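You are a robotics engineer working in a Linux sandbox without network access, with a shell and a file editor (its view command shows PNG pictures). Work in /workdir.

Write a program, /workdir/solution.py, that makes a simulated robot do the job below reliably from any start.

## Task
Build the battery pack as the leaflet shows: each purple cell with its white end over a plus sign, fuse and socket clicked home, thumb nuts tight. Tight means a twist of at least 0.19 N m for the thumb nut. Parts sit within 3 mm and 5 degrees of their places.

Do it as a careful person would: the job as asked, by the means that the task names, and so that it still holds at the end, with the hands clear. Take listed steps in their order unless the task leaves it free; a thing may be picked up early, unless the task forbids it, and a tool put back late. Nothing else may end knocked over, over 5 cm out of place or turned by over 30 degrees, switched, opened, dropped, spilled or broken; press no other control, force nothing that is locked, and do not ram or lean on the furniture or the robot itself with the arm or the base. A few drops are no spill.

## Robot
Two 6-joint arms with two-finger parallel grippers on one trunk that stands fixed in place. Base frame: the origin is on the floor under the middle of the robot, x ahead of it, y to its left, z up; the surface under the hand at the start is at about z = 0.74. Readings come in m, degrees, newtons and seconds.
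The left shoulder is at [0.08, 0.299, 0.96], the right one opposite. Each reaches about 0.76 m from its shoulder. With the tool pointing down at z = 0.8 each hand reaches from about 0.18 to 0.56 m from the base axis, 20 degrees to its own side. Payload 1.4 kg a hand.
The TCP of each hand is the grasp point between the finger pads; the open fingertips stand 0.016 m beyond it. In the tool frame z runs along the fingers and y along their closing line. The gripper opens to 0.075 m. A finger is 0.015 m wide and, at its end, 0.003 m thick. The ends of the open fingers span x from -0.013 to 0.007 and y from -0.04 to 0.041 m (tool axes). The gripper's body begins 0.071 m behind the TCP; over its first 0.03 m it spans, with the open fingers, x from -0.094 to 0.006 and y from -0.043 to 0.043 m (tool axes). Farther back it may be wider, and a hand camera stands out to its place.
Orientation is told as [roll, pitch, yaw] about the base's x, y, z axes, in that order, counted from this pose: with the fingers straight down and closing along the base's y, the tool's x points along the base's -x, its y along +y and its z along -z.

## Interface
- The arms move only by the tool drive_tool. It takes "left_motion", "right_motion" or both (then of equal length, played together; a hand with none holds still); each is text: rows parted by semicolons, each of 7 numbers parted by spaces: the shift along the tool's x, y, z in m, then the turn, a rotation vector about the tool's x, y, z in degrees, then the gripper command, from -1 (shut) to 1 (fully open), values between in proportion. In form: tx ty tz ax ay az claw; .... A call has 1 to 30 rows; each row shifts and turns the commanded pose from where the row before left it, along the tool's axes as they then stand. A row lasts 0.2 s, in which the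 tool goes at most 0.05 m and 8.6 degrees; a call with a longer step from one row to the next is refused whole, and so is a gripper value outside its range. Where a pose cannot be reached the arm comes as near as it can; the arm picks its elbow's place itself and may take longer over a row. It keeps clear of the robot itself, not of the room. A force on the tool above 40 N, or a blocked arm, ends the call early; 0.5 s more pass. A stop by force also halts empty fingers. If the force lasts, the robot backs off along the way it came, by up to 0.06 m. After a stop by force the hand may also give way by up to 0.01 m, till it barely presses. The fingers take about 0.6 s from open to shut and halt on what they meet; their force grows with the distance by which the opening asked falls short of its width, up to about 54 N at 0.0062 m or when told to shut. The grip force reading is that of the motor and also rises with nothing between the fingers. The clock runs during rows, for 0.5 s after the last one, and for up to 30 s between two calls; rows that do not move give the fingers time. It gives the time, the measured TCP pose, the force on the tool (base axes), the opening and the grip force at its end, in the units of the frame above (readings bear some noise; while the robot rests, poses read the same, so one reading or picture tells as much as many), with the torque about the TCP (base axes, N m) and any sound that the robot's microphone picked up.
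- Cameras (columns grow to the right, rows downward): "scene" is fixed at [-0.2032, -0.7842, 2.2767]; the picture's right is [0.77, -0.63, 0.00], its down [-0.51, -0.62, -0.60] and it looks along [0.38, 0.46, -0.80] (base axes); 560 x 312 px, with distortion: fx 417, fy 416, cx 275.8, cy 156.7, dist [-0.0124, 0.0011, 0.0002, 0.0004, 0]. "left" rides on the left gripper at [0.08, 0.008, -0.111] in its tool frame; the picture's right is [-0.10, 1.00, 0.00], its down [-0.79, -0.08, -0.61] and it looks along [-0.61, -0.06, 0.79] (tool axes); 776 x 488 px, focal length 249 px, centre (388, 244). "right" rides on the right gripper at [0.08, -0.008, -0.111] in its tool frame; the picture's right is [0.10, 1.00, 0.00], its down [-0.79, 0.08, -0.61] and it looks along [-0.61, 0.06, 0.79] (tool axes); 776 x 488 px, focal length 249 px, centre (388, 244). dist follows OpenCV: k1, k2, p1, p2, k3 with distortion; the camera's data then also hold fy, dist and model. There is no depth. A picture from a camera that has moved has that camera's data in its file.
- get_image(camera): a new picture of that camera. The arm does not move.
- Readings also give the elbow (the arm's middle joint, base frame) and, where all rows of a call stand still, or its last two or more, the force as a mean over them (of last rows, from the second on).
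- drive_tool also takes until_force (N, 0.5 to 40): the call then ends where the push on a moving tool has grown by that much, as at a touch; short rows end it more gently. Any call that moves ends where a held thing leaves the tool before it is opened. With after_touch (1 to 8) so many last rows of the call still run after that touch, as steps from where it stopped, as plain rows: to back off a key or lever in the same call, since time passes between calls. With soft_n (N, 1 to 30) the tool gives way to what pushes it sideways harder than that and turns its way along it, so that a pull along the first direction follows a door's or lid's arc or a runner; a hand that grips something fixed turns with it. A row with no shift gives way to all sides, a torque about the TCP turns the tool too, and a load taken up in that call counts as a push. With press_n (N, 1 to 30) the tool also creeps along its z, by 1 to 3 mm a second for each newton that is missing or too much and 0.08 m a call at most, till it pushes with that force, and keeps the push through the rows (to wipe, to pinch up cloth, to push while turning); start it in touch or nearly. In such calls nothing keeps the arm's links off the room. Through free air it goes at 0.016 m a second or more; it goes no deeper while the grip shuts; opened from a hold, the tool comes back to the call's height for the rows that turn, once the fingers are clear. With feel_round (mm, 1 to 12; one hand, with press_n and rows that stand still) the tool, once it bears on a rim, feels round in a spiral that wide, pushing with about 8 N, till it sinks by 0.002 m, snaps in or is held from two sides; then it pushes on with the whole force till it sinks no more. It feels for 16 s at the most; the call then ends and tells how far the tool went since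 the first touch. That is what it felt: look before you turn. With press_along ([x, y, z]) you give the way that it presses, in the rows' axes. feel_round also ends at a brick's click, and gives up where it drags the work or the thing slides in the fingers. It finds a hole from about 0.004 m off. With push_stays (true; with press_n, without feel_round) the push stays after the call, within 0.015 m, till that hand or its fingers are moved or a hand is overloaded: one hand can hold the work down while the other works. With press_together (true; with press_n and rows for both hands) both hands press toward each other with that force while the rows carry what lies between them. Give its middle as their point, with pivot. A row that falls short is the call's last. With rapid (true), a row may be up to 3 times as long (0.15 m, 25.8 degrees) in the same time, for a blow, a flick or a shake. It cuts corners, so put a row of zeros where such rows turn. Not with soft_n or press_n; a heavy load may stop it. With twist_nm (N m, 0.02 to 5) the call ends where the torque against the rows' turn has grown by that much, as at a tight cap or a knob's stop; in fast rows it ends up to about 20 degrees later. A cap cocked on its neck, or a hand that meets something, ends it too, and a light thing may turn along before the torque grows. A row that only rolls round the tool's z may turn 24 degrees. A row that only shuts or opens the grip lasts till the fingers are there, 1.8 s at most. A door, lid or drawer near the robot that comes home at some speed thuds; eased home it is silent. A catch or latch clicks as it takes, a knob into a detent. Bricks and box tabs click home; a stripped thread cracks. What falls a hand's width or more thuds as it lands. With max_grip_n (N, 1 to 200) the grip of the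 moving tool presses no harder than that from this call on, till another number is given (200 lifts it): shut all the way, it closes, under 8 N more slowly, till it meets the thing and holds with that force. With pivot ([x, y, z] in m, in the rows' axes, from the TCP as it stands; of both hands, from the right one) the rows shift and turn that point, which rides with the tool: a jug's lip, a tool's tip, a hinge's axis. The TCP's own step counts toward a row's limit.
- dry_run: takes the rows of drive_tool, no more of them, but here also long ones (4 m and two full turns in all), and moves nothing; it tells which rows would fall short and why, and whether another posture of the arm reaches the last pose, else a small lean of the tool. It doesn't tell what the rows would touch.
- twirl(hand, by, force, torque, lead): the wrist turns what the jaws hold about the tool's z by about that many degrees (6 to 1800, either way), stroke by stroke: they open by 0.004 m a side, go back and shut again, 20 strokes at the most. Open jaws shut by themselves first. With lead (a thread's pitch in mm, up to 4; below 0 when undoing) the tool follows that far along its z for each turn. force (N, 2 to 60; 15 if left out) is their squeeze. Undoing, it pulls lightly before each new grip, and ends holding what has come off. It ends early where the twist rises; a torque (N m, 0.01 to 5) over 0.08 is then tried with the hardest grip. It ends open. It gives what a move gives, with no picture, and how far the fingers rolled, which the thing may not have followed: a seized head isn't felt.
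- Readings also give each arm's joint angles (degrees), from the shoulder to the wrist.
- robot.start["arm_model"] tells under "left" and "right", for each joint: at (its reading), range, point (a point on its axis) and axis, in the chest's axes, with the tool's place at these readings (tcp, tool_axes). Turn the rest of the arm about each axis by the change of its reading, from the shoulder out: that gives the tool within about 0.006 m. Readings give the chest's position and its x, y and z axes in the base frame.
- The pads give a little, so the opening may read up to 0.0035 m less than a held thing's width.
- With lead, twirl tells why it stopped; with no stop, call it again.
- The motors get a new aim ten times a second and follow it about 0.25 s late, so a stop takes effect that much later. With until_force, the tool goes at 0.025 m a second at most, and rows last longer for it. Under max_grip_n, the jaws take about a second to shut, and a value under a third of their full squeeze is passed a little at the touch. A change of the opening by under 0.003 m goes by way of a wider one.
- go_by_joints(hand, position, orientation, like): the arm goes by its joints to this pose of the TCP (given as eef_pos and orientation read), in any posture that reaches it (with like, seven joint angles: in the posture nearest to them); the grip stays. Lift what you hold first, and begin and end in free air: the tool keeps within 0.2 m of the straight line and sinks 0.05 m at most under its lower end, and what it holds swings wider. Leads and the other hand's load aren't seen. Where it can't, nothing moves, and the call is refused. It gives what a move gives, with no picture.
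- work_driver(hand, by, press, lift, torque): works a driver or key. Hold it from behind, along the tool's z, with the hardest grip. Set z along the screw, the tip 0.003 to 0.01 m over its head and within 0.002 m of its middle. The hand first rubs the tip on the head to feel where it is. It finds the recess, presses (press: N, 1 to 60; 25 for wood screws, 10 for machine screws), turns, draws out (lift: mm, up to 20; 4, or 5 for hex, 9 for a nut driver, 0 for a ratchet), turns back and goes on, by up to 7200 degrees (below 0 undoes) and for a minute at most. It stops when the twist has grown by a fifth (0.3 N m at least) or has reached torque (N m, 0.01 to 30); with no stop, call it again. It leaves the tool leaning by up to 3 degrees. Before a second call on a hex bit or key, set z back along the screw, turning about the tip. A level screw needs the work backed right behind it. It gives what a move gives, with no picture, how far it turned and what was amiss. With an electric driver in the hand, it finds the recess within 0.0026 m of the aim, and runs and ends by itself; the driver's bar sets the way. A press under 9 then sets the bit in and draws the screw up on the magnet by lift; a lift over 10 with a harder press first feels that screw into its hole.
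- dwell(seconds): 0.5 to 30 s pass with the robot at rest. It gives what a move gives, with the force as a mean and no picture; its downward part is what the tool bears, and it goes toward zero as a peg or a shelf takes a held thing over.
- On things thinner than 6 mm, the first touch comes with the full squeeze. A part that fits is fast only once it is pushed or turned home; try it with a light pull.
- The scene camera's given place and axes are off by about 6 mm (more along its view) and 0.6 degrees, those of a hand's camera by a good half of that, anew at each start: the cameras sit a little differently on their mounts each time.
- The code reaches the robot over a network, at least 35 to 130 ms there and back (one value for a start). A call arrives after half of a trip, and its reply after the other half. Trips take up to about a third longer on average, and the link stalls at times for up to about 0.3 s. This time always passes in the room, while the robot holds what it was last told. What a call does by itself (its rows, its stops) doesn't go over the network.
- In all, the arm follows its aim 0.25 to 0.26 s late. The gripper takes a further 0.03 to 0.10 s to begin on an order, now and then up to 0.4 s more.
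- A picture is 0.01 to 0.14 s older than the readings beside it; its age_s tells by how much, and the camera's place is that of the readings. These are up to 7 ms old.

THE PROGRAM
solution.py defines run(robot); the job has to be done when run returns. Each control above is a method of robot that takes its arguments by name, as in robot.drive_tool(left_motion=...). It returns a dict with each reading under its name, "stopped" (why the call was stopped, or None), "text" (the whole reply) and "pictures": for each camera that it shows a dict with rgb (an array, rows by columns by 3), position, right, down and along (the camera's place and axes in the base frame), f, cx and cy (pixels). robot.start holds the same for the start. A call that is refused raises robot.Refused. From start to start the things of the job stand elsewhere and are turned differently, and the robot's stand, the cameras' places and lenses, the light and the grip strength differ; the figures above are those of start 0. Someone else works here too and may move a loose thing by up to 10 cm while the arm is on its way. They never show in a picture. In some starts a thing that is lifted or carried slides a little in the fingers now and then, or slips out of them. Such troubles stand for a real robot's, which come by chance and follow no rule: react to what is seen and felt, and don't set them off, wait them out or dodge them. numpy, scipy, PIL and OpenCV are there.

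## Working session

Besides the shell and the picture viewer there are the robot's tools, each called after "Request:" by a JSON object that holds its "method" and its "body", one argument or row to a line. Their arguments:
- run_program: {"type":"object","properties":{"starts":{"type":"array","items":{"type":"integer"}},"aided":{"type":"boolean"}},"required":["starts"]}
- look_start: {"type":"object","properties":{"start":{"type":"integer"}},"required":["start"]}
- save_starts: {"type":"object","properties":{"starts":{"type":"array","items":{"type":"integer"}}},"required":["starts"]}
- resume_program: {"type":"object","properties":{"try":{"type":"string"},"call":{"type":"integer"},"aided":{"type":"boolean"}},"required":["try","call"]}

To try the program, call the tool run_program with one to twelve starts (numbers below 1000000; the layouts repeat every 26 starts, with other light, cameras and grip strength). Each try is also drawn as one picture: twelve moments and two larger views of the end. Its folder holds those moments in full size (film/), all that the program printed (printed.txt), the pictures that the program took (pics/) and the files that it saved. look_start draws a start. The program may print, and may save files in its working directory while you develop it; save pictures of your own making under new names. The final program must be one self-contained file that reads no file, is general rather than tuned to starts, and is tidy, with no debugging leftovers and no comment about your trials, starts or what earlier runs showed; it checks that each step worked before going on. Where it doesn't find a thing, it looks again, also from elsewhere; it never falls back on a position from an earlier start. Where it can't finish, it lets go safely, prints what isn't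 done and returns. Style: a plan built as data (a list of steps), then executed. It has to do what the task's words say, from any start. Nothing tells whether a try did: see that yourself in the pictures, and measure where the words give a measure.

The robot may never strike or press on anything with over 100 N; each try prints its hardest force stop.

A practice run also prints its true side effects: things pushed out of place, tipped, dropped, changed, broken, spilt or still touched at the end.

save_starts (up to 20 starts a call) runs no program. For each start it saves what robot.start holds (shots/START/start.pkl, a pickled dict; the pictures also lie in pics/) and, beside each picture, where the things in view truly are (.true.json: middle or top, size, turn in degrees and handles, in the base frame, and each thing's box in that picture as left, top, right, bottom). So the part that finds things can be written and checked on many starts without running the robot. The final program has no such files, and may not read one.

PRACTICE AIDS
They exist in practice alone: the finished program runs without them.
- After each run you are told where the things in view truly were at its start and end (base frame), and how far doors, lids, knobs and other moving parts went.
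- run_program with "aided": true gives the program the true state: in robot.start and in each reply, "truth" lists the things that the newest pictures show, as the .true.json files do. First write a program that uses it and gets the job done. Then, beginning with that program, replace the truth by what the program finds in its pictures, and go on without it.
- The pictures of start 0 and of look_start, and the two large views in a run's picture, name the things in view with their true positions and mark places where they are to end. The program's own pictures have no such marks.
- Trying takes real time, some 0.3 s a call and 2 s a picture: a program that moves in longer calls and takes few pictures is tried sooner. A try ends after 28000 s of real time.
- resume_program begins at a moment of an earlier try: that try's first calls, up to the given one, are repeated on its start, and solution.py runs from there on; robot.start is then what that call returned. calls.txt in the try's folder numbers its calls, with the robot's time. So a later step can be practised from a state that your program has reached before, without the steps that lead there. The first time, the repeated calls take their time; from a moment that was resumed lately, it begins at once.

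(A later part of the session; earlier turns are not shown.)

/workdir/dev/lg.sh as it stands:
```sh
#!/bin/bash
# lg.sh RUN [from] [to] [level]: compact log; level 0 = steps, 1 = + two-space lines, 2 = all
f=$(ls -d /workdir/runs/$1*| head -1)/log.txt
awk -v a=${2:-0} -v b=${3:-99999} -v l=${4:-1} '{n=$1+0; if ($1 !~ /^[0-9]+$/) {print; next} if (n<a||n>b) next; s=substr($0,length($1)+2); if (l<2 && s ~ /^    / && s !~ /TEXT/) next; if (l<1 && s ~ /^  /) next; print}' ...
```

```bash
cd /workdir/dev; cat src/d_hand.py src/g_scene.py
```

```text
from b_arm import *  # dev
from c_vision import *  # dev

# ---------------------------------------------------------------- the hand

# Friction leaves each joint so many degrees behind its aim.
DEAD_BANDS = np.array([0.05, 0.3, 0.1, 0.5, 0.45, 0.5])
FULL_GAP = 75.0
TIP = 16.0
# Sections of a finger: tool z, front x, outer and inner face counted from half the gap.
FINGER_SECTIONS = ((TIP, -5.4, 2.74, 0.13), (2, -18, 5.24, 0.13), (-11, -29.8, 7.63, 0.96),
                   (-40, -56.4, 19.84, 2.88), (-54, -72, 28, 3.0))
FINGER_BACK = 5.65
FINGER_CORNERS = 16


class Trouble(Exception):
    """A step went wrong."""


class Stuck(Exception):
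    """Trying again won't help."""


def hand_shape(gap):
    solids = [box((-94, 3), (-42, 42), (-66, -85), "hand", 0),
              box((-80, -7), (-39, 39), (-85, -104), "hand", 0),
              rod(2, (-43, 0), 31, (-100, -210), "hand", 0)]
    for side in (1, -1):
        for k in range(4):
            corners = [(x, side * (gap / 2 + y), z) for z, front, outer, inner in FINGER_SECTIONS[k:k + 2]
                       for x, y in ((front, inner), (FINGER_BACK, inner), (FINGER_BACK, outer), (front, inner + 1.5))]
            edges = [(0, 4), (2, 6)] * (k < 3) + [(0, 1), (1, 2), (2, 3), (3, 0)] * (k == 0)
            solids.append(hull(corners, "hand", edges, 1.5))
        solids.append(box((-80, 7), (0, side * (gap / 2 + 29)), (-54, -72), "hand", 0))
    return Shape(solids)


@functools.lru_cache(maxsize=64)
def hand_points(gap):
    """Points on the hand and its camera, the fingers' corners last; a fourth column has the room that each needs."""
    points = [grid(np.linspace(-95, 8, 6), np.linspace(-43, 43, 5), (-58, -100)),
              grid((-78, -35, 7), (-gap / 2 - 29, gap / 2 + 29), (-54, -72)),
              grid((70, 95), (-20, 0, 20), (-104, -132)), grid((20, 45), (-15, 15), -116),
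              grid((-75, -43, -11), (-31, 0, 31), (-140, -190))]
    corners = []
    for side in (1, -1):
        rings = [[(x, side * (gap / 2 + y), z) for x, y in (
            (front, inner), (FINGER_BACK, inner), (FINGER_BACK, outer), (front / 2, 0.8 * outer), (front, inner + 1.5))]
            for z, front, outer, inner in FINGER_SECTIONS]
        corners += [np.array(ring)[[2, 4]] for ring in rings[:4]]
        points += [rings[0], along(*rings[0][:2], 2.5)[0], along(rings[0][2], rings[0][4], 2.5)[0]]
        for step, lower, upper in zip((2.5, 4, 8, 12), rings, rings[1:]):
            points += [along(a, b, step)[0] for a, b in zip(lower, upper)]
    points = np.vstack(points + corners)
    return np.c_[points, 0.04 * np.hypot(points[:, 0], points[:, 2] - TIP)]


def reported_camera(picture):
    axes = Rotation.from_matrix(np.array([picture[k] for k in ("right", "down", "along")]).T).as_matrix()
    return pose(np.array(picture["position"]) * 1000 - BENCH_Z * Z, axes)


class Arm:
    """One arm. Its poses are true poses: the readings, corrected by the calibration.

    goal: where the joints are meant to be. aim: what the motors are told for that. drag: on which side of its
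    dead band each joint is, from -1 to 1. lag: what else keeps them off their aim. error: the move that takes
    the scene to where this arm, as it stands, sees it."""

    def __init__(self, robot, side):
        self.robot, self.side = robot, side
        self.sign = 1 if side == "left" else -1
        self.model = Kinematics(robot.start, side)
        self.offsets, self.give, self.base = np.zeros(6), USUAL_GIVE, np.eye(4)
        self.clicks = 0
        self.read(robot.start)
        self.told_mount = inv(self.model.forward(self.joints)) @ reported_camera(robot.start["pictures"][side])
        self.mount, self.balance, self.sharpness = self.told_mount, np.ones(3, np.float32), 1.0
        self.goal, self.aim, self.drag, self.lag = self.joints, self.joints, np.zeros(6), np.zeros(6)
        self.error = np.eye(4)
        self.opening, self.astray = FULL_GAP, False

    def read(self, reply):
        name = self.side + "_"
        axes = Rotation.from_euler("xyz", reply[name + "orientation"], degrees=True).as_matrix()
        told = pose(np.array(reply[name + "eef_pos"]) * 1000 - BENCH_Z * Z, axes) @ POINTING_DOWN
        self.joints = self.model.inverse(told)
        self.gap = reply[name + "finger_gap"] * 1000
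        self.force = np.array(reply[name + "wrist_force"])
        self.moment = np.array(reply[name + "moment"])
        self.stopped = reply["stopped"] or ("out of reach" if "out of reach" in reply["text"] else None)
        self.clicks += "snap" in reply["text"] or "click" in reply["text"]
        extra = [l for l in reply["text"].split("\n") if not l.startswith(("stops so far", "left_", "right_", "chest", "clock", "left joints allow", "right joints allow"))]  # dev
        if self.stopped or extra: log("    TEXT", self.stopped, "|", extra)  # dev

    def tool_at(self, joints):
        return self.base @ self.model.forward(joints + self.offsets + self.give * self.model.weight_torques(joints))

    def joints_for(self, tools):
        joints = self.model.inverse(inv(self.base) @ tools) - self.offsets
        return joints - self.give * self.model.weight_torques(joints)

    @property
    def tool(self):
        return self.tool_at(self.joints)

    @property
    def meant(self):
        return self.tool_at(self.goal)

    def send(self, aims, **options):
        """Plays one row for each joint aim. Tells whether they all ran."""
        tools = self.model.forward(np.vstack([self.aim, aims]))
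        claw = np.clip(2 * self.opening / FULL_GAP - 1, -1, 1)
        rows = [" ".join(f"{v:.6f}" for v in (*step[:3, 3] / 1000, *np.degrees(rotvec(step)), claw))
                for step in inv(tools[:-1]) @ tools[1:]]
        for first in range(0, len(rows), 30):
            motion = {self.side + "_motion": "; ".join(rows[first:first + 30])}
            try:
                self.read(self.robot.drive_tool(**motion, **options))
            except self.robot.Refused as refusal:
                self.stopped = str(refusal)
                log("REFUSED", refusal)  # dev
            if self.stopped or "press_n" in options:
                self.goal, self.aim, self.drag, self.astray = self.joints, self.joints, np.zeros(6), True
                return False
        self.aim = aims[-1]
        return True

    def play(self, goals, **options):
        """Takes the joints through one goal a row, aiming beyond each by their dead bands."""
        aims, side = [], self.drag
        for goal in goals:
            side = np.clip(side + (goal - self.goal) / 0.08, -1, 1)
            self.goal, self.drag = goal, self.drag + np.clip(side - self.drag, -0.7, 0.7)
            aims.append(goal + self.lag + DEAD_BANDS * self.drag)
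        return self.send(aims, **options)

    def get_bearings(self):
        """Rows are steps from the last aim. After a stop, this sets that aim anew; the hand must be in free air."""
        tool = self.model.forward(self.joints)
        angles = Rotation.from_matrix((tool @ POINTING_DOWN)[:3, :3]).as_euler("xyz", degrees=True)
        aim = self.joints
        with contextlib.suppress(self.robot.Refused):
            self.read(self.robot.go_by_joints(hand=self.side, orientation=angles.tolist(),
                                              position=((tool[:3, 3] + BENCH_Z * Z) / 1000).tolist()))
            self.goal, self.aim, self.drag, self.astray = aim, aim, np.zeros(6), False

    def follow(self, waypoints, pace=30.0, **options):
        """Goes through joint waypoints, at some `pace` mm a row at most, starting and ending smoothly."""
        corners = np.vstack([self.goal, waypoints])
        fine = np.vstack([np.linspace(a, b, 8, endpoint=False) for a, b in zip(corners, corners[1:])] + [corners[-1]])
        tools = self.model.forward(fine)
        steps = inv(tools[:-1]) @ tools[1:]
        turns = np.degrees(Rotation.from_matrix(steps[:, :3, :3]).magnitude())
        rows = np.maximum(np.linalg.norm(steps[:, :3, 3], axis=1) / pace, turns / min(7.5, pace / 3))
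        rows = np.r_[0, np.cumsum(rows + 1e-9)]
        count = int(np.ceil(rows[-1])) + 4
        speeds = np.minimum(1, (np.minimum(np.arange(count), np.arange(count)[::-1]) + 0.5) / 3.5)
        marks = np.cumsum(speeds) / speeds.sum() * rows[-1]
        return self.play(np.array([np.interp(marks, rows, column) for column in fine.T]).T, **options)

    def glide(self, target, pace=8.0, **options):
        """Goes straight to a tool pose."""
        start = self.meant
        tools = [nudged(start, share * difference(target, start)) for share in np.linspace(0.1, 1, 10)]
        return self.follow(self.model.clip(self.joints_for(np.array(tools))), pace, **options)

    def learn_lag(self, trust):
        """After a free move: notes how far the joints stay from their goal."""
        self.lag = self.lag + trust * (self.goal - self.joints)

    def bear_down(self, force, **options):
        """Presses straight down; the rows' axes are those of the readings."""
        here, below = self.model.forward(self.joints_for(np.array([self.tool, shift(z=-5) @ self.tool])))
        self.send([self.aim] * 3, press_n=force, press_along=unit((inv(here) @ below)[:3, 3]).tolist(), **options)

    def grip(self, opening, **options):
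        self.opening = opening
        return self.send([self.aim], **options)

    def look(self):
        picture = self.robot.get_image(camera=self.side)["pictures"][self.side]
        view = View(picture, None)
        view.arm, view.gap = self, self.gap
        view.joints = self.model.inverse(reported_camera(picture) @ inv(self.told_mount))
        self.situate(view)
        return view

    def situate(self, view):
        view.camera = self.tool_at(view.joints) @ self.mount
        view.balance = self.balance
        view.riders = [(hand_shape(view.gap), inv(self.mount))]
from f_calib import *  # dev

# ---------------------------------------------------------------- the scene and ways through it

# The hands keep ahead of the robot's trunk and shoulders, and of the plate of its stand, which juts out over the bench.
STAND_X, STAND_UNDERSIDE, STAND_TOP, TRUNK_X = 166.0, 50.0, 128.0, 100.0
SHOULDER_X, SHOULDER_Y, SHOULDER_Z, SHOULDER_RADIUS = 60.0, 299.0, 262.0, 80.0
WHOLE_BENCH = (130, -750), (800, 520)
TALLEST_PART = 42.0
# The end of the wrist's motor, which sticks out ahead of the wrist.
MOTOR_REACH, MOTOR_RADIUS = 62.0, 38.0


def behind_stand(eyes, places):
    """How far each line of sight passes behind the front edge of the stand's plate."""
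    share = np.clip((STAND_TOP - places[..., 2]) / np.maximum(eyes[..., 2] - places[..., 2], 1), 0, 1)
    return STAND_X - places[..., 0] - share * (eyes[..., 0] - places[..., 0])


class Thing:
    """A thing on the bench. Its score tells how well it has been seen there; `sure`, that it needs no closer look."""

    def __init__(self, kind, at):
        self.kind, self.pose, self.score, self.sure, self.failures = kind, at, 0.0, False, 0

    @property
    def place(self):
        return self.pose[:3, 3]

    def bounds(self):
        middle = apply(self.pose, self.kind.body.bounds.mean(0))
        half = np.abs(self.pose[:3, :3]) @ self.kind.size / 2
        return middle - half, middle + half

    def distance(self, points):
        return self.kind.body.distance(apply(inv(self.pose), points))


class Scene:
    """What stands on the bench: things of known shape, and a map of the heights of all else."""

    def __init__(self):
        self.things, self.area, self.corner = [], None, None
        self.heights, self.wide_heights, self.bare = None, None, None

    def chart(self, views, least_height):
        """Maps the bench's edges, the tall things that stand around, and how far it is bare round each spot."""
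        def square(cells):
            return np.ones((cells, cells), np.uint8)

        overhead = Overhead(views, *WHOLE_BENCH, 5.0)
        heights = np.full((len(overhead.x), len(overhead.y)), 300, np.float32)
        for level, view in itertools.product((160, 120, 90, 60, 30, 0), views):
            bench = (overhead.layer(view, level) == BENCH).astype(np.uint8)
            heights[cv2.morphologyEx(bench, cv2.MORPH_OPEN, square(5)) > 0] = level
        heights[overhead.share((BLACK, PURPLE), 0) > 0.6] = 0
        bare = (overhead.share((BENCH,), 0) > 0.6).astype(np.uint8)
        wide = cv2.morphologyEx(bare, cv2.MORPH_OPEN, square(4))
        front, left = np.flatnonzero(wide.sum(1) > 15)[0], np.flatnonzero(wide.sum(0) > 8)[-1]
        heights[:front + 8], heights[:, left - 6:] = 0, 0
        for thing in self.things:
            cells = np.column_stack(overhead.cells(apply(thing.pose, thing.kind.body.corners))[::-1])
            cv2.fillConvexPoly(heights, cv2.convexHull(cells.astype(np.int32)), 0)
        heights = cv2.morphologyEx(heights * (heights > 60), cv2.MORPH_OPEN, square(11))
        self.heights = np.maximum(cv2.morphologyEx(heights, cv2.MORPH_CLOSE, square(13)), least_height)
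        self.wide_heights = cv2.dilate(self.heights, cv2.getStructuringElement(cv2.MORPH_ELLIPSE, (15, 15)))
        self.bare = overhead.step * cv2.distanceTransform(np.pad(bare[1:-1, 1:-1], 1), cv2.DIST_L2, 3)
        self.area, self.corner = Overhead([], *WHOLE_BENCH, overhead.step), (overhead.x[front], overhead.y[left])

    def around(self, place, reach, skip=()):
        """The shapes and poses of the things near a place."""
        return [(thing.kind.shape, thing.pose) for thing in self.things
                if thing not in skip and thing.kind not in (MAT, TRAY)
                and np.linalg.norm(np.clip(place, *thing.bounds()) - place) < reach]

    def behind(self, thing, place, reach):
        """The same, for the things that may hide a thing at that place or show round it. The lid veils them all."""
        return [] if thing.kind is LID else self.around(place, reach, [thing])

    def on_bench(self, place):
        return place[0] > self.corner[0] and place[1] < self.corner[1]

    def is_tall(self, place):
        return self.heights[self.area.cells(place)] > 60

    def wrist_room(self, arm, joints):
        """How far the wrist's motor stays above the tall things."""
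        if not self.area:
            return np.full(joints.shape[:-1], np.inf)
        end = (arm.base @ arm.model.frames(joints)[4] @ (-MOTOR_REACH, 0, 0, 1))[..., :3]
        return end[..., 2] - MOTOR_RADIUS - self.wide_heights[self.area.cells(end)]

    def ground(self, place):
        """The height of the bench, or of the mat or tray on it."""
        return max([0.0] + [thing.kind.body.solids[0].corners[:, 2].max() for thing in self.things
                            if thing.kind in (MAT, TRAY) and thing.distance([[*place[:2], thing.place[2] + 2]])[0] < 0])

    def clearance(self, frames, points, skip=(), enough=15.0, floor=0.0):
        """For each frame: the room that points riding on it have, beyond what they need."""
        frames = np.reshape(frames, (-1, 4, 4))
        world = (points[:, :3] @ frames[:, :3, :3].transpose(0, 2, 1) + frames[:, None, :3, 3]).astype(np.float32)
        ahead, high = world[..., 0], world[..., 2]
        room = np.maximum(ahead - STAND_X, np.maximum(high - STAND_TOP, STAND_UNDERSIDE - high))
        room = np.minimum(room, np.minimum(high - floor, ahead - TRUNK_X))
        shoulder = np.hypot(ahead - SHOULDER_X, np.abs(world[..., 1]) - SHOULDER_Y) - SHOULDER_RADIUS
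        room = np.minimum(room, np.maximum(shoulder, high - SHOULDER_Z))
        if self.area:
            room = np.minimum(room, high - self.heights[self.area.cells(world)])
        room = (room - points[:, 3]).min(1, initial=enough)
        frame, point = np.nonzero((high < 75 + enough) & (room > -3)[:, None])
        world = world[frame, point]
        for thing in self.things:
            if thing not in skip:
                low, high = thing.bounds()
                near = np.flatnonzero(((world > low - enough - 8) & (world < high + enough + 8)).all(1))
                for batch in np.array_split(near, len(near) // 4000 + 1) if len(near) else ():
                    distance = thing.distance(world[batch])
                    np.minimum.at(room, frame[batch], distance - points[point[batch], 3])
        return room

    @staticmethod
    def raised(arm, joints, height, drawn_in=0.0):
        """Joints with the tool at least at that height, and drawn in by so much; by more where the arm is too short."""
        tool = arm.tool_at(joints)
        rise = max(height - tool[2, 3], 0)
        inward = unit((arm.model.foot - tool[:3, 3]) * [1, 1, 0])
        options = arm.joints_for(np.array([shift(*rise * (Z + k * inward) + drawn_in * inward) @ tool
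                                           for k in (0, 0.15, 0.3, 0.6)]))
        return arm.model.clip(options[np.argmax(np.minimum(arm.model.slack(options), 1))])

    def way(self, arm, goal, points, skip=()):
        """Joint waypoints to the goal that keep the points clear of all things, also of unseen parts.

        A route is a height, and how far the arm is drawn in on leaving and on arriving; the lowest and straightest
        one with room enough is taken. It may begin in a tight spot, but then gets no tighter."""
        def lifted(joints, height, drawn_in):
            """From an end of the way up to the route; by the stand, this goes forward first."""
            low = arm.tool_at(joints)[2, 3]
            out = min(drawn_in, 0)
            steps = [(0, 0), *((z, out) for z in np.arange(low, height, 25)), (height, out), (height, drawn_in)]
            return [self.raised(arm, joints, *step) for step in steps]

        def room_on(waypoints, may_begin_tight):
            path = np.vstack([np.linspace(a, b, int(np.abs(b - a).max() / 1.5) + 1)
                              for a, b in zip(waypoints, waypoints[1:])] + [goal])
            rooms, wrist = self.clearance(arm.tool_at(path), points, skip, floor=TALLEST_PART - 12), self.wrist_room(arm, path)
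            rooms = np.minimum(rooms, wrist + 12 - min(wrist[0], wrist[-1], 12))
            if rooms.min() < 0 and may_begin_tight:
                return max(rooms.min(), min(rooms[np.argmax(rooms >= 0):].min(), rooms.min() - rooms[0] + 1, 0))
            return rooms.min()

        straight = [(height, 0, 0) for height in (0, 55, 70, 85, 100, 120, 145, 180, 220)]
        bent = [(height, *bend) for bend in ((50, 50), (0, 70), (70, 0), (120, 120), (-30, -30), (0, -80), (-80, 0))
                for height in (90, 145, 220)]
        most, best = -np.inf, None
        for height, leaving, arriving in straight + bent:
            waypoints = np.array(lifted(arm.goal, height, leaving) + lifted(goal, height, arriving)[::-1] + [goal])
            room = room_on(waypoints, height >= 90)
            if room > most + 2 * (most >= 0):
                most, best = room, waypoints
            if room >= 12 or most >= 5 and (height, leaving, arriving) == straight[-1]:
                break
        if most < 0:
            raise Trouble("there is no free way for the %s arm" % arm.side)
        return best

    def viewpoints(self, arm, target, spots):
        """Free joint poses in which the target lies at one of the spots of the tool's frame."""
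        bearing = heading(target - arm.model.foot)
        turns = np.array([tool_pose(target, bearing + yaw, forward)
                          for yaw in range(-100, 101, 20) for forward in (-32, -15, 0, 15, 30, 42, 54)])
        tools = np.concatenate([turns @ shift(*-np.array(spot, float)) for spot in spots])
        joints = arm.joints_for(tools)
        good = np.flatnonzero((arm.model.slack(joints) > 5) & (self.wrist_room(arm, joints) > 5)
                              & (behind_stand((tools @ arm.mount)[:, :3, 3], target) < -10))
        good = good[self.clearance(tools[good], hand_points(FULL_GAP), floor=TALLEST_PART - 18) >= 14]
        return joints[good], tools[good] @ arm.mount
```

```bash
cd /workdir/dev; cat src/e_parts.py src/i_survey.py
```

```text
from c_vision import *  # dev

# ---------------------------------------------------------------- the housing
# Its frame: the origin under the middle of its jig, x toward the blue wall, y toward the cell bay.

JIG_LIFT = 2.0
FLOOR = 7.6
CELL_YS = 118.2 - 22.22 * np.arange(8)
PLUS_SIDES = (1, 1, -1, -1, 1, 1, -1, -1)
STUDS = grid((27.25, -27.25), (144.1, -144.1))


def housing_shape():
    solids = [box((-58.4, 58.4), (-176.2, 176.2), (0, 3), "base", 6),
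              box((-40, 40), (-131, 130.9), (3, FLOOR), "floor", 0),
              box((-42.9, 42.9), (139.1, 157.2), (3, 41.4), "plastic", 3),
              box((-42.9, 42.9), (-157.2, -131), (3, 41.4), "plastic", 3),
              box((-42.9, 42.9), (130.9, 139.1), (3, 26.5), "plastic"),
              box((-40, 40), (-54.7, -50), (FLOOR, 26.5), "plastic"),
              box((-40, 40), (-58.3, -54.7), (FLOOR, 34.8), "plastic"),
              box((0, 4.9), (-124.8, -64.6), (FLOOR, 19.5), "plastic"),
              box((-36.4, -8), (-80, -74.7), (FLOOR, 20.3), "ink", 2),
              box((-36.4, -8), (-74.5, -69.2), (FLOOR, 20.3), "ink", 2),
              box((-40, -19.6), (-91.4, -89.2), (FLOOR, 23.8), "plastic", 2),
              box((-40, -19.6), (-118.3, -116.1), (FLOOR, 23.8), "plastic", 2),
              box((-21.8, -19.6), (-118.3, -89.2), (FLOOR, 23.8), "plastic", 2)]
    for s, paint in ((1, "blue"), (-1, "red")):
        solids += [box((s * 40.9, s * 42.9), (-131, 130.9), (3, 29.7), "plastic", 5),
                   box((s * 39.8, s * 41), (-131, 130.9), (3, 28.2), "plastic", 0),
                   box((s * 40.9, s * 43), (-50, 130.9), (26.9, 29.8), paint, 5),
                   box((s * 39.7, s * 39.8), (-50, 130.9), (20.6, 28), paint, 5),
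                   box((s * 10.8, s * 42.9), (130.9, 139.1), (26.5, 41.5), "plastic", 3),
                   box((s * 10.8, s * 40), (-54.7, -50), (26.5, 34.7), "plastic", 3),
                   box((-50, 50), (s * 158, s * 169.5), (3, 15.1), "ink")]
        solids += [box((s * 43.5, s * 55), (t * 133.7, t * 158), (3, 15.1), "ink") for t in (1, -1)]
    solids += [rod(2, stud, 2.95, (41.4, 59), "steel", 2) for stud in STUDS]
    for y in (-68.3, -120.6):
        solids += [rod(2, (31, y), 4.8, (FLOOR, 19.5), "plastic", 2), rod(2, (31, y), 1.8, (19.5, 27), "plastic", 0)]
    solids += [box((-32.4, 32.4), (y - 1.2, y + 1.2), (FLOOR, 17.4), "plastic", 5)
               for y in np.r_[CELL_YS + 11.11, CELL_YS[-1] - 11.11]]
    for y, s in zip(CELL_YS, PLUS_SIDES):
        solids += [box((s * 4.2, s * 31), (y - 7.9, y + 7.9), (FLOOR, FLOOR + 0.1), "ink", 3),
                   box((s * 8.4, s * 18.9), (y - 1.2, y + 1.2), (FLOOR, FLOOR + 0.15), "white", 2.5),
                   box((s * 12.4, s * 14.8), (y - 5.3, y + 5.3), (FLOOR, FLOOR + 0.2), "white", 2.5)]
    return Shape(solids)


HOUSING = housing_shape()
HOUSING_PATTERN = (
    (2, (RED,), 30, grid(-42, np.arange(-46, 128, 8))),
    (-1, (RED,), 30, grid((-42, -54, -30), np.arange(-130, -55, 10))),
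    (1, (GREY, PALE), 41, grid((-36, -12, 12, 36), (-150, -137, 143, 152))),
    (1, (BLACK, DARK), 14, np.vstack([grid(np.arange(-45, 46, 15), (-164, 164)), grid(-50, (-150, -140, 140, 150))])),
    (1, (BLACK, DARK), 8, np.array([(s * x, y) for y, s in zip(CELL_YS, PLUS_SIDES) for x in (22, 27)])),
    (-1, (BENCH,), 20, grid((-30, 0, 25), np.arange(-150, 151, 30))))


# ---------------------------------------------------------------- the parts
# Each has its origin in its middle, and its axes as they are when it sits in the housing.

UPRIGHT = np.eye(4)
HALF_TURNS = (UPRIGHT, turn(Z, 180))


class Kind:
    """A kind of thing.

    rests: the ways it can lie on the bench. twins: the turns that leave it the same.
    likenesses: the turns that leave it looking much the same. holds: where fingers can take it,
    as (closing axis, width, how far the fingertips pass the points, points)."""

    def __init__(self, name, solids, rests=(UPRIGHT,), twins=(UPRIGHT,), likenesses=(UPRIGHT,),
                 holds=(), unseen=(), spin=None):
        self.name, self.shape, self.body = name, Shape(solids), Shape(solids + list(unseen))
        self.rests = [shift(z=-apply(rest, self.body.corners)[:, 2].min()) @ rest for rest in rests]
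        self.twins, self.likenesses, self.holds, self.spin = np.array(twins), likenesses, holds, spin
        self.tint = PAINTS[solids[0].paint][1][0]
        self.size = np.ptp(self.body.corners, axis=0)

    def skin(self):
        """Points on the surface, with a fourth column for the room that they need."""
        points = np.vstack([self.body.corners, self.body.points[::2]])
        points = points[np.unique(np.round(points / 3), axis=0, return_index=True)[1]]
        return np.c_[points, np.zeros(len(points))]

    def pattern(self, rest):
        """What the overhead maps show of it, and around it, when it lies that way."""
        corners = apply(rest, self.shape.corners)
        low, high = corners.min(0), corners.max(0)
        step = 2.0 if self.size.max() < 100 else 4.0
        spots = grid(*[np.arange(a - 12.3, b + 12, step) for a, b in zip(low[:2], high[:2])])
        eye = inv(rest) @ shift(z=2000)
        reach, solid, _ = self.shape.cast(eye[:3, 3], np.c_[spots, np.full(len(spots), -2000)] @ eye[:3, :3].T)
        on, paints = np.isfinite(reach), self.shape.paints[solid]

        def entry(weight, tints, chosen, height):
            points = np.random.default_rng(0).permutation(spots[chosen])[:30]
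            return weight, tints, 6 * round(height / 6 + 0.3), points

        entries = []
        for paint in dict.fromkeys(self.shape.paints):
            chosen = on & (paints == paint)
            if not entries and chosen.sum() < 4:
                entries.append(entry(1, (self.tint,), on, high[2] / 2))
            elif chosen.sum() >= 4 and PAINTS[paint][1][0] != UNSEEN:
                height = np.median(2000 * (1 - reach[chosen]))
                entries.append(entry(0.4 if entries else 1, PAINTS[paint][1][:1], chosen, height))
        apart = cKDTree(spots[on]).query(spots)[0]
        around = (apart > 4) & (apart < 11)
        ground = tuple({BENCH, PALE, BLACK} - {self.tint})
        return entries + [entry(-0.5, (self.tint,), around, entries[0][2] - 2), entry(0.4, ground, around, 0)]


def plate(paint, tabs, strips):
    solids = [box((-2.6, 2.6), (-89.6, 89.6), (-16, 16), paint)]
    solids += [box((-2.7, 2.7), (y - 4.2, y + 4.2), (0, 16.1), "steel", 3) for y in tabs]
    solids += [box((-2.75, 2.75), strip, (-13, 0.5), "steel") for strip in strips]
    return Kind(paint + " plate", solids, rests=(UPRIGHT, turn(Y, 90)), twins=HALF_TURNS,
                holds=[(X, 5.2, 5, grid(0, np.arange(-78, 79, 26), 11.5)),
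                       (Z, 32, 1.5, grid((-0.5, 0.5), np.arange(-60, 61, 30), 0))])


BLUE_PLATE = plate("blue", (-44.4, 44.4), ((-86, -2.8), (2.8, 86)))
RED_PLATE = plate("red", (-66.7, 0, 66.7), ((-86.2, -47.3), (-41.7, 41.7), (47.3, 86.2)))
CELL = Kind(
    "cell",
    [rod(0, (0, 0), 9.12, (-32.6, 20), "purple"), rod(0, (0, 0), 9.12, (20, 32.6), "white"),
     rod(0, (0, 0), 6.6, (-32.6, -32.7), "slate")],
    rests=(UPRIGHT, turn(Y, -90), turn(Y, 90)), twins=turn(X, np.arange(-32, 33, 8)), likenesses=HALF_TURNS, spin=X,
    holds=[(Y, 18.4, 3.8, grid((0, -9, 9, -18, 18, -26, 26), 0, 0)), (X, 65.3, 4, grid(0, 0, 0))])
BAR = Kind(
    "bar", [box((-10, 10), (-96.3, 96.3), (-6.9, 6.9), "slate")],
    rests=(UPRIGHT, turn(Y, 90)), twins=(*HALF_TURNS, turn(X, 180), turn(Y, 180)),
    holds=[(X, 20, 5, grid(0, np.arange(-72, 73, 24), (-1.5, 1.5))),
           (Z, 14, 4, grid((-3, 3), np.arange(-48, 49, 24), 0))])
FUSE = Kind(
    "fuse",
    [box((-12.9, 12.9), (-4.2, 4.2), (-3.7, 14.8), "orange", 2),
     *(box((s * 3, s * 10.3), (-0.65, 0.65), (-14.8, -3.7), "steel", 2) for s in (1, -1))],
    rests=(turn(X, 90), turn(X, 180), turn(Y, 90)), twins=HALF_TURNS,
    likenesses=[shift(z=5.6) @ flip @ shift(z=-5.6) for flip in turn(Y, np.array([0, 90, 180, 270]))],
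    holds=[(X, 26.2, 3.5, grid(0, (0, -1.5, 1.5), (5, 8))), (Y, 8.4, 4, grid(0, 0, (7, 10))),
           (Z, 30, 2, grid((-6.5, 6.5), 0, 0))])
SOCKET = Kind(
    "socket",
    [box((-7.9, 7.9), (-11, 11), (-15.9, 15.9), "yellow", 2),
     hull([(*corner, z) for z in (15, 16) for corner in ((-6, 0), (4, 6), (4, -6))], "ink", ((3, 4), (4, 5), (5, 3)), 1),
     *(rod(0, (y, -6.8), 2.5, (-8, -8.1), "ink") for y in (-3.8, 3.8))],
    rests=(UPRIGHT, turn(Y, 90), turn(X, 90)), likenesses=(*HALF_TURNS, turn(X, 180), turn(Y, 180)),
    holds=[(Y, 22.2, 4, grid(0, 0, (0, 7, 11))), (X, 16, 4, grid(0, 0, (0, 7, 11))), (Z, 31.8, 4, grid(0, 0, 0))])
BOARD = Kind(
    "board",
    [box((-19, 19), (-32, 32), (-10, -8.4), "green", 3), box((-10.5, 9.5), (-12, 12), (-8.4, 9.8), "steel", 2),
     *(rod(2, (13, y), 2.7, (-8.4, -8.3), "hole", 1.5) for y in (-26, 26)),
     *(box(x, y, (-8.4, -7), "ink", 2) for x, y in (
         ((-14, -4), (18, 28)), ((0, 4), (19, 25)), ((-14.7, -9), (-24, -18)), ((-5.7, 0), (-24, -18))))],
    likenesses=HALF_TURNS, holds=[(Y, 24, 4.5, grid(-0.5, 0, (1, 4))), (X, 20, 4.5, grid(-0.5, 0, (1, 4)))])
LID = Kind(
    "lid",
    [box((-7.1, 7.1), (-49.3, 49.3), (-2.2, 18.3), "ink", 3),
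     *(box((-7, 7), (s * 49.3, s * 49.4), (-2.2, 16.8), "slate", 2) for s in (1, -1)),
     *(rod(2, stud, 7.1, (-6.5, -3), "white", 1.5) for stud in STUDS),
     *(rod(2, stud, 3.6, (-3, -2.9), "hole", 1.5) for stud in STUDS)],
    unseen=[box((-43.5, 43.5), (-157, 157), (-6.5, -3.2), "hole", 12),
            *(box((s * 40.5, s * 43.5), (-129, 129), (-18.5, -6.5), "hole", 12) for s in (1, -1))],
    twins=HALF_TURNS, holds=[(X, 16.5, 5, grid(0, (0, -18, 18, -36, 36), 8))])
NUT = Kind(
    "nut",
    [rod(2, (0, 0), 12.4, (-2.2, 7.5), "brass", 2), rod(2, (0, 0), 6.5, (-7.5, -2.2), "brass", 2),
     rod(2, (0, 0), 3.1, (7.5, 7.6), "bore", 2), rod(2, (0, 0), 3.1, (-7.6, -7.5), "bore", 2)],
    rests=(UPRIGHT, turn(X, 180), turn(X, 90)), twins=turn(Z, np.arange(0, 360, 10)), spin=Z,
    likenesses=(UPRIGHT, turn(X, 180)),
    holds=[(Y, 25.5, 5, grid(0, 0, (3, 5))), (Y, 24, 5, grid((-4.5, 4.5), 0, (3, 6)))])
MAT = Kind(
    "mat",
    [box((-71, 71), (-99, 99), (0, 6), "ink", 6), box((23, 54), (-16.5, -5.5), (6, 19.5), "slate", 3),
     *(box((15, 60), (y - 3, y + 3), (6, 12.5), "slate", 3) for y in (42, 78))], likenesses=HALF_TURNS)
TRAY = Kind(
    "tray",
    [box((-81, 81), (-87.5, 87.5), (0, 4), "ink", 6),
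     *(box((-78, 78), (y - 2.2, y + 2.2), (4, 7), "slate", 8) for y in (-72, -54, -30, -12, 12, 30, 54, 72))],
    likenesses=(UPRIGHT, turn(Z, 90)))
RACK = Kind("rack", [box((-22.5, 22.5), (-70, 70), (-21, -16), "base", 8),
                     *(box((s * 3.2, s * 6.5), (-65, 65), (-16, -7.5), "base", 8) for s in (1, -1))])
CASE = Kind("housing", HOUSING.solids)
from h_find import *  # dev

# ---------------------------------------------------------------- looking round

# Rows of places for the first look round: x, and how far the hand tips forward.
NEAR_ROWS = ((250, -8), (370, 0))
FAR_ROWS = ((470, 15), (520, 30))
WORK_DEPTH = 300.0
SWEEP_YS = {"left": (410, 200, 0), "right": (-500, -290, -90)}
INVENTORY = ({MAT: 1, TRAY: 1}, {BAR: 1, LID: 1},
             {RED_PLATE: 1, BLUE_PLATE: 1, CELL: 8, FUSE: 1, NUT: 4, SOCKET: 1, BOARD: 1})
JOINT_WEIGHTS = np.array([2, 1.5, 1, 1, 1, 0.7])


def spot_housing(views, hint=None):
    """The view that shows the housing best, and the fit to it."""
    matches = [(*match, view) for view in views for match in
               Overhead([view], (300, -420), (720, 320)).search(HOUSING_PATTERN, np.arange(-20, 21, 2), 1, 0)]
    matches = [match[1:] for match in sorted(matches, key=lambda match: -match[0])[:3]]
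    matches += [] if hint is None else [(hint, view) for view in best_views(views, hint[:3, 3], 2)]
    fits = [(view, fit_housing(view, at, 0.75)) for at, view in matches]
    note("   spot", [(round(f.share, 2), f.count, f.pose[:3, 3].round()) for v, f in fits])  # dev
    fits = [(view, fit) for view, fit in fits if fit.share > 0.5 and fit.support > 150]
    return max(fits, key=lambda pair: pair[1].share * pair[1].support, default=None)


class Lookout:
    """Moves the arms about with empty hands, and keeps the scene true to what their cameras show."""

    def __init__(self, robot):
        self.arms = [Arm(robot, side) for side in ("left", "right")]
        self.scene, self.housing, self.working, self.area, self.farthest = Scene(), None, None, None, np.inf

    def go(self, arm, joints, opening=FULL_GAP, points=None, skip=()):
        """Takes an arm to a joint pose, once the other arm is out of its way. The points are those that need room."""
        if self.working not in (None, arm):
            self.park()
        self.working = arm
        points = hand_points(opening) if points is None else points
        if arm.astray:
            arm.get_bearings()
        if opening > arm.opening + 5 and self.scene.clearance(arm.tool, points, skip)[0] < 8:
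            arm.follow(self.scene.raised(arm, arm.goal, arm.tool[2, 3] + 40))
        arm.opening = opening
        if not arm.follow(self.scene.way(arm, joints, points, skip), 36):
            raise Trouble("the %s arm was stopped on its way: %s" % (arm.side, arm.stopped))

    def park(self):
        arm = self.working
        if arm:
            self.go(arm, arm.joints_for(tool_pose((230, 470 * arm.sign, 230), 40 * arm.sign)))
            self.working = None

    def sweep(self, arm, rows, aside=0.0, ys=None):
        """Pictures from rows of places high above the bench; each is drawn back till it is in reach."""
        views = []
        for k, y in enumerate(np.add(ys or SWEEP_YS[arm.side], aside)):
            for x, forward in rows[::(-1) ** k]:
                yaw = 0.4 * heading((x, y) - arm.model.foot[:2])
                tools = np.array([tool_pose((min(x, self.farthest) - back, y, 190), yaw, forward)
                                  for back in range(0, 200, 10)])
                joints = arm.joints_for(tools)
                easy = (arm.model.slack(joints) > 6) & (self.scene.clearance(tools, hand_points(FULL_GAP)) > 0)
                if easy.any():
                    self.go(arm, joints[easy.argmax()], (75, 50, 25, 8)[len(views) % 4], hand_points(FULL_GAP))
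                    views.append(arm.look())
        return views

    def first_look(self, arm):
        """An arm's first pictures, and how well they tell its camera's seat."""
        views = self.sweep(arm, NEAR_ROWS)
        arm.balance, information = colour_balance(views), measure_mount(arm, views)
        for view in views:
            arm.situate(view)
        glimpse = Scene()
        glimpse.chart(views, 0)
        self.farthest = glimpse.corner[0] + WORK_DEPTH
        return views + self.sweep(arm, FAR_ROWS), information

    def first_sightings(self, views):
        """Each arm's best sight of the housing. One that has none looks again, where the other has seen it."""
        sightings = {arm: spot_housing([view for view in views if view.arm is arm]) for arm in self.arms}
        for aside, arm in itertools.product((0, -70, 70), self.arms[::-1]):
            if not sightings[arm]:
                hint = next((sighting[1].pose for sighting in sightings.values() if sighting), None)
                if hint is None:
                    more = self.sweep(arm, FAR_ROWS, aside or 35)
                else:
                    x, y = hint[:2, 3]
                    more = self.sweep(arm, ((x - 70, 0), (x - 15, 10)), aside, (y + 70 * arm.sign, y))
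                sightings[arm] = spot_housing(more, hint)
                views += more
        if not all(sightings.values()):
            raise Trouble("the housing was not found")
        return list(sightings.values())

    def circle_housing(self, arm, seen):
        """Pictures of the housing from postures as unlike as can be, to each other and to those seen from."""
        options = np.vstack([self.scene.viewpoints(arm, apply(self.housing.pose, (0, y, 15)),
                                                   [(40, 0, 70), (45, 0, 130), (50, 0, 200)])[0] for y in (-90, 0, 90)])
        chosen, views = [], []
        for _ in range(9):
            apart = np.linalg.norm((options[:, None] - (seen + chosen)) * JOINT_WEIGHTS, axis=2).min(1)
            chosen.append(options[apart.argmax()])
        while chosen:
            self.go(arm, chosen.pop(np.abs(chosen - arm.joints).sum(1).argmin()))
            views.append(arm.look())
        return views

    def survey(self):
        """Calibrates the arms and finds all things. Gives the side of the plus sign in each of the cells' places."""
        views, mounts = zip(*map(self.first_look, self.arms))
        views = sum(views, [])
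        sightings = self.first_sightings(views)
        first = sightings[0][1].pose
        calibration = Calibration(self.arms, dict(zip(self.arms, mounts)),
                                  shift(*first[:2, 3], JIG_LIFT) @ turn(Z, heading(first[:3, 0])))
        for view, fit in sightings:
            calibration.add(view, fit)
        calibration.take(views)
        self.housing = Thing(CASE, calibration.housing)
        self.scene.things.append(self.housing)
        self.scene.chart(views, TALLEST_PART)
        self.area = (self.scene.corner[0] - 40, WHOLE_BENCH[0][1]), (self.housing.place[0] + 190, self.scene.corner[1] + 40)
        for arm in self.arms[::-1]:
            views += self.circle_housing(arm, [view.joints for view in views if view.arm is arm])
        calibration.take(views)
        self.housing.pose = calibration.housing
        log("H", self.housing.place, heading(self.housing.pose[:3, 0]), [(len(calibration.sightings[a]), np.sqrt((calibration.misses(a) ** 2).mean()).round(2), round(a.sharpness, 2)) for a in self.arms])  # dev
        overhead = Overhead(views, *self.area)
        for wanted in INVENTORY * 2:
            find(self.scene, overhead, wanted)
        self.scene.things += [Thing(RACK, thing.pose) for thing in self.scene.things
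                              if thing.kind in (RED_PLATE, BLUE_PLATE) and thing.place[2] > 18]
        self.scene.chart(views, 0)
        log("found", len(self.scene.things), " ".join("%s%.2f" % (t.kind.name[:3], t.score) for t in self.scene.things))  # dev
        self.views = views  # dev
        dark = overhead.share((BLACK, DARK), 12)
        marks = apply(self.housing.pose, grid((22, 26, -22, -26), CELL_YS, 0)).reshape(2, 2, -1, 3)
        log("marks", dark[overhead.cells(marks)].mean(1).round(2).tolist())  # dev
        return np.where(np.subtract(*dark[overhead.cells(marks)].mean(1)) > 0, 1, -1)
```

```bash
cd /workdir/dev; ls /workdir/runs | tail -8; for s in 0 1 2 10; do d=$(ls -d /workdir/runs/031*_$s /workdir/runs/031*start$s* 2>/dev/null | head -1); echo $d; done; cat gv.py; cat rs.py; cat tr.py
```

```text
030_start8
030_start9
031_start0
031_start1
031_start10
031_start12
031_start2
031_start4
/workdir/runs/031_start0
/workdir/runs/031_start1
/workdir/runs/031_start2
/workdir/runs/031_start10
"""views of a run, offline"""
from wrap import *
from l_job import *
import rec,functools
LOG=functools.lru_cache(8)(rec.log)
def first_n(run):
    return int(open(folder(run)+'/log.txt').readline().split()[0]) if 'resume' in open(folder(run)+'/calls.txt').read() else 0
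def state(run,n):
    return load_state([f for f in states(run) if int(f.split('ck_')[1].split('_')[0])<=n][-1])
def getview(run,n,w,n0=0):
    L=LOG(run);name,kw,r=L[n-n0];r=rec.fill(run,r);arm=[a for a in w.arms if a.side==kw['camera']][0]
    k=n-n0
    while arm.side+'_finger_gap' not in L[k][2]: k-=1
    arm.read(L[k][2])
    class R:
        def get_image(s,camera): return r
    arm.robot=R();return arm,arm.look()
def truth_at(run,n,key,n0=0):
    L=LOG(run);k=n-n0
    while not any(key in t['name'] for t in L[k][2].get('truth') or []): k-=1
    return [(np.array(t['centre'])*1e3-[0,0,740],t.get('yaw'),t.get('tilt')) for t in L[k][2]['truth'] if key in t['name']]
def meas(run):
    f=open(folder(run)+'/meas.pkl','rb');M=[]
    try:
        while 1: M.append(pickle.load(f))
    except EOFError: return M
def tile(view,centre,half,fits,label='',size=400):
    im,proj=crop(view,np.array(centre,float),half,size)
    for k,(e,at) in enumerate(fits):
        if len(e.points):
            for p,w,d in zip(proj(apply(at,e.points)),e.weight,e.misses(at)):
                if np.abs(p).max()<2000: cv2.circle(im,tuple((p*16).astype(int)),10,((0,255,0),(0,255,255))[k%2] if w>.3 and abs(d)<.7 else (255,0,255),-1,cv2.LINE_AA,4)
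    cv2.putText(im,label,(3,14),0,.5,(255,255,0),1,cv2.LINE_AA);return im[...,::-1]
def sheet(ims,cols):
    ims=list(ims)
    while len(ims)%cols: ims.append(ims[0]*0)
    cv2.imwrite('/workdir/v/a.png',np.vstack([np.hstack(ims[i:i+cols]) for i in range(0,len(ims),cols)]))
"""python rs.py RUN [label]: registers the checkpoints of a run for resuming"""
import sys,json,os,glob
from rec import folder
f='/workdir/dev/resume.json';R=json.load(open(f)) if os.path.exists(f) else {};d=folder(sys.argv[1]);T={int(l.split()[0]):float(l.split()[1]) for l in open(d+'/calls.txt') if l[0].isdigit()}
for p in sorted(glob.glob(d+'/ck_*.pkl'),key=lambda p:int(p.split('ck_')[1].split('_')[0])):
    n=int(p.split('ck_')[1].split('_')[0])
    if n in T and (len(sys.argv)<3 or any(a in p for a in sys.argv[2:])): R.pop(p,0);R[p]=T[n];print(os.path.basename(p)[3:-4],end=' ')
json.dump(R,open(f,'w'))
"""python tr.py RUN n0 from to name: truth of the moving thing of that name, call by call"""
import rec,sys,numpy as np
L=rec.log(sys.argv[1]);n0=int(sys.argv[2]);last=[];out=[]
for k,(name,kw,r) in enumerate(L):
    T=[(*[round(c*1000) for c in t['centre']],int(t['yaw']),t['tilt']) for t in r.get('truth',[]) if sys.argv[5] in t['name']]
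    new=[t for t in T if t not in last]
    if int(sys.argv[3])<=n0+k<=int(sys.argv[4]) and new and len(new)<3: out.append('%d:'%(n0+k)+' '.join('%d,%d,%d y%d t%d'%(t[0],t[1],t[2]-740,t[3],t[4]) for t in new))
    last=T or last
print(' | '.join(out))
```

```bash
cd /workdir/dev; for s in 0 1 2 10; do echo == $s; W=110 ./lg.sh 031_start$s 0 9999 0 | grep -v "^[0-9]* truth" | tr '\n' ';' | cut -c1-1700; echo; done
```

```text
== 0
86 H [580 17.3 2 ] -0.09 [(19, 1.11, 0.79), (17, 1.03, 0.76)];86 found 24 hou0.00 mat0.82 tra0.49 lid0.72 bar0.66 nut0.87 nut0.85 soc0.84 fus0.83 cel0.80 cel0.80 cel0.80 ce;86 marks [[0.6399999856948853, 0.9100000262260437, 0.03999999910593033, 0.05000000074505806, 0.889999985694885;86 plus [1 1 -1 -1 1 1 -1 -1];86 ===== blue plate t 301 cpu 81;101 TROUBLE the fingers don't get round the blue plate;143 ===== red plate t 426 cpu 94;178 ===== cell 1 t 489 cpu 99;237 TROUBLE the cell 1 does not go in;300 TROUBLE the cell 1 does not go in;366 TROUBLE the cell 1 does not go in;435 TROUBLE the cell 1 does not go in;442 STUCK the cell 1 could not be put in;442 ===== cell 8 t 1229 cpu 156;513 TROUBLE the cell 8 does not go in;585 TROUBLE the cell 8 does not go in;651 TROUBLE the cell 8 does not go in;705 ===== cell 2 t 1831 cpu 224;732 ===== cell 7 t 1880 cpu 233;776 ===== cell 3 t 1992 cpu 266;852 TROUBLE the cell 3 does not go in;920 TROUBLE the cell 3 does not go in;955 ===== cell 6 t 2440 cpu 327;979 ===== cell 4 t 2486 cpu 336;1022 ===== cell 5 t 2583 cpu 360;1046 ===== bar t 2630 cpu 370;1107 ===== fuse t 2749 cpu 395;1123 TROUBLE the fingers did not get hold of the fuse;1173 ===== socket t 2895 cpu 441;1204 ===== board t 2963 cpu 448;1224 ===== lid t 3008 cpu 454;1322 TROUBLE the lid does not go in;1323 Traceback (most recent call last):; File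 "/workdir/dev/src/l_job.py", line 166, in fill; self.insert(seat); ~~~~~~~~~~~^^^^^^; File "/workdir/dev/src/k_handle.py", line 426, in insert; raise Trouble("the %s does not go in" % seat.name);d_hand.Trouble: the lid does not go in;;During handling of the above exception, another exception occurred:;;Traceback (most recent call las

== 1
86 H [570 -41.6 2 ] -1.13 [(19, 1.33, 0.8), (19, 1.03, 0.74)];86 found 24 hou0.00 mat0.59 tra0.44 bar0.71 lid0.48 fus0.88 nut0.88 soc0.85 nut0.83 cel0.82 cel0.81 cel0.80 nu;86 marks [[0.5799999833106995, 0.8700000047683716, 0.11999999731779099, 0.1599999964237213, 0.8799999952316284;86 plus [1 1 -1 -1 1 1 -1 -1];86 ===== blue plate t 307 cpu 78;129 ===== red plate t 412 cpu 88;231 TROUBLE the red plate does not go in;241 TROUBLE the red plate is not where it was;291 ===== cell 1 t 811 cpu 115;357 TROUBLE the cell 1 does not go in;405 ===== cell 8 t 1115 cpu 148;444 ===== cell 2 t 1214 cpu 175;469 ===== cell 7 t 1267 cpu 186;514 ===== cell 3 t 1377 cpu 214;567 ===== cell 6 t 1507 cpu 256;591 ===== cell 4 t 1554 cpu 268;636 ===== cell 5 t 1663 cpu 297;636 TROUBLE the cell can't be reached;642 TROUBLE the cell can't be reached;648 TROUBLE the cell can't be reached;654 TROUBLE the cell can't be reached;654 STUCK the cell 5 could not be put in;654 ===== bar t 1728 cpu 336;681 REFUSED row 11 steps farther than a row can; nothing moved;708 ===== fuse t 1863 cpu 351;787 ===== socket t 2216 cpu 507;835 ===== board t 2315 cpu 524;863 ===== lid t 2392 cpu 537;896 REFUSED row 11 steps farther than a row can; nothing moved;945 TROUBLE the lid does not go in;985 ===== thumb nut 1 t 2794 cpu 571;1128 ===== thumb nut 2 t 3322 cpu 597;1252 ===== thumb nut 3 t 3734 cpu 611;1412 ===== thumb nut 4 t 4383 cpu 640;1516 ===== end t 4887 cpu 656;1516 mem 386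;

== 2
86 H [571.6 15.6 2 ] -0.35 [(19, 1.16, 0.59), (17, 1.35, 0.64)];86 found 24 hou0.00 mat0.70 tra0.39 bar0.55 lid0.55 fus0.89 nut0.83 nut0.82 nut0.82 nut0.78 cel0.78 cel0.70 ce;86 marks [[0.6200000047683716, 0.9100000262260437, 0.23000000417232513, 0.05999999865889549, 0.850000023841857;86 plus [1 1 -1 -1 1 1 -1 -1];86 ===== blue plate t 368 cpu 121;127 ===== red plate t 460 cpu 128;159 ===== cell 1 t 517 cpu 132;231 TROUBLE there is no free way for the left arm;238 ===== cell 8 t 731 cpu 162;278 ===== cell 2 t 833 cpu 186;309 ===== cell 7 t 906 cpu 200;359 ===== cell 3 t 1036 cpu 236;406 ===== cell 6 t 1170 cpu 276;427 ===== cell 4 t 1212 cpu 285;477 ===== cell 5 t 1332 cpu 315;504 ===== bar t 1391 cpu 328;538 ===== fuse t 1446 cpu 338;577 ===== socket t 1533 cpu 364;613 ===== board t 1646 cpu 406;644 ===== lid t 1741 cpu 419;740 TROUBLE the lid does not go in;741 Traceback (most recent call last):; File "/workdir/dev/src/l_job.py", line 166, in fill; self.insert(seat); ~~~~~~~~~~~^^^^^^; File "/workdir/dev/src/k_handle.py", line 426, in insert; raise Trouble("the %s does not go in" % seat.name);d_hand.Trouble: the lid does not go in;;During handling of the above exception, another exception occurred:;;Traceback (most recent call last):; File "/workdir/dev/main.py", line 36, in run; try: w.fill(seat); ~~~~~~^^^^^^; File "/workdir/dev/src/l_job.py", line 177, in fill; self.recover(); ~~~~~~~~~~~~^^; File "/workdir/dev/src/l_job.py", line 151, in recover; self.put_away(); ~~~~~~~~~~~~~^^; File "/workdir/dev/src/k_handle.py", line 294, in put_away; poses, costs = spare_places(self.scene, load.thing, load.pose[:3, 3] if planned is None else planned[:3, 3]); ~~~~~~~~~~~~^^^^^^^

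== 10
87 H [526.5 -94.4 2 ] -1.40 [(18, 1.02, 0.74), (18, 1.18, 0.8)];87 found 24 hou0.00 mat0.75 tra0.47 bar0.84 lid0.76 nut0.92 nut0.84 nut0.83 nut0.83 cel0.82 cel0.82 cel0.82 ce;87 marks [[0.6399999856948853, 0.9200000166893005, 0.019999999552965164, 0.0, 0.9599999785423279, 0.9599999785;87 plus [1 1 -1 -1 1 1 -1 -1];87 ===== blue plate t 354 cpu 94;131 ===== red plate t 446 cpu 101;173 ===== cell 1 t 527 cpu 106;235 TROUBLE the cell 1 does not go in;301 REFUSED row 13 steps farther than a row can; nothing moved;303 TROUBLE the cell 1 does not go in;375 TROUBLE the cell 1 does not go in;431 ===== cell 8 t 1247 cpu 167;479 ===== cell 2 t 1367 cpu 184;504 ===== cell 7 t 1417 cpu 193;528 ===== cell 3 t 1464 cpu 202;582 ===== cell 6 t 1598 cpu 249;610 ===== cell 4 t 1652 cpu 259;655 ===== cell 5 t 1764 cpu 299;686 ===== bar t 1831 cpu 311;738 ===== fuse t 1955 cpu 338;795 TROUBLE the fingers don't get round the fuse;840 ===== socket t 2324 cpu 501;867 ===== board t 2372 cpu 508;899 ===== lid t 2444 cpu 522;936 ===== thumb nut 1 t 2563 cpu 535;1053 ===== thumb nut 2 t 3100 cpu 557;1169 ===== thumb nut 3 t 3465 cpu 568;1279 ===== thumb nut 4 t 3864 cpu 576;1379 ===== end t 4358 cpu 586;1379 mem 352;
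```

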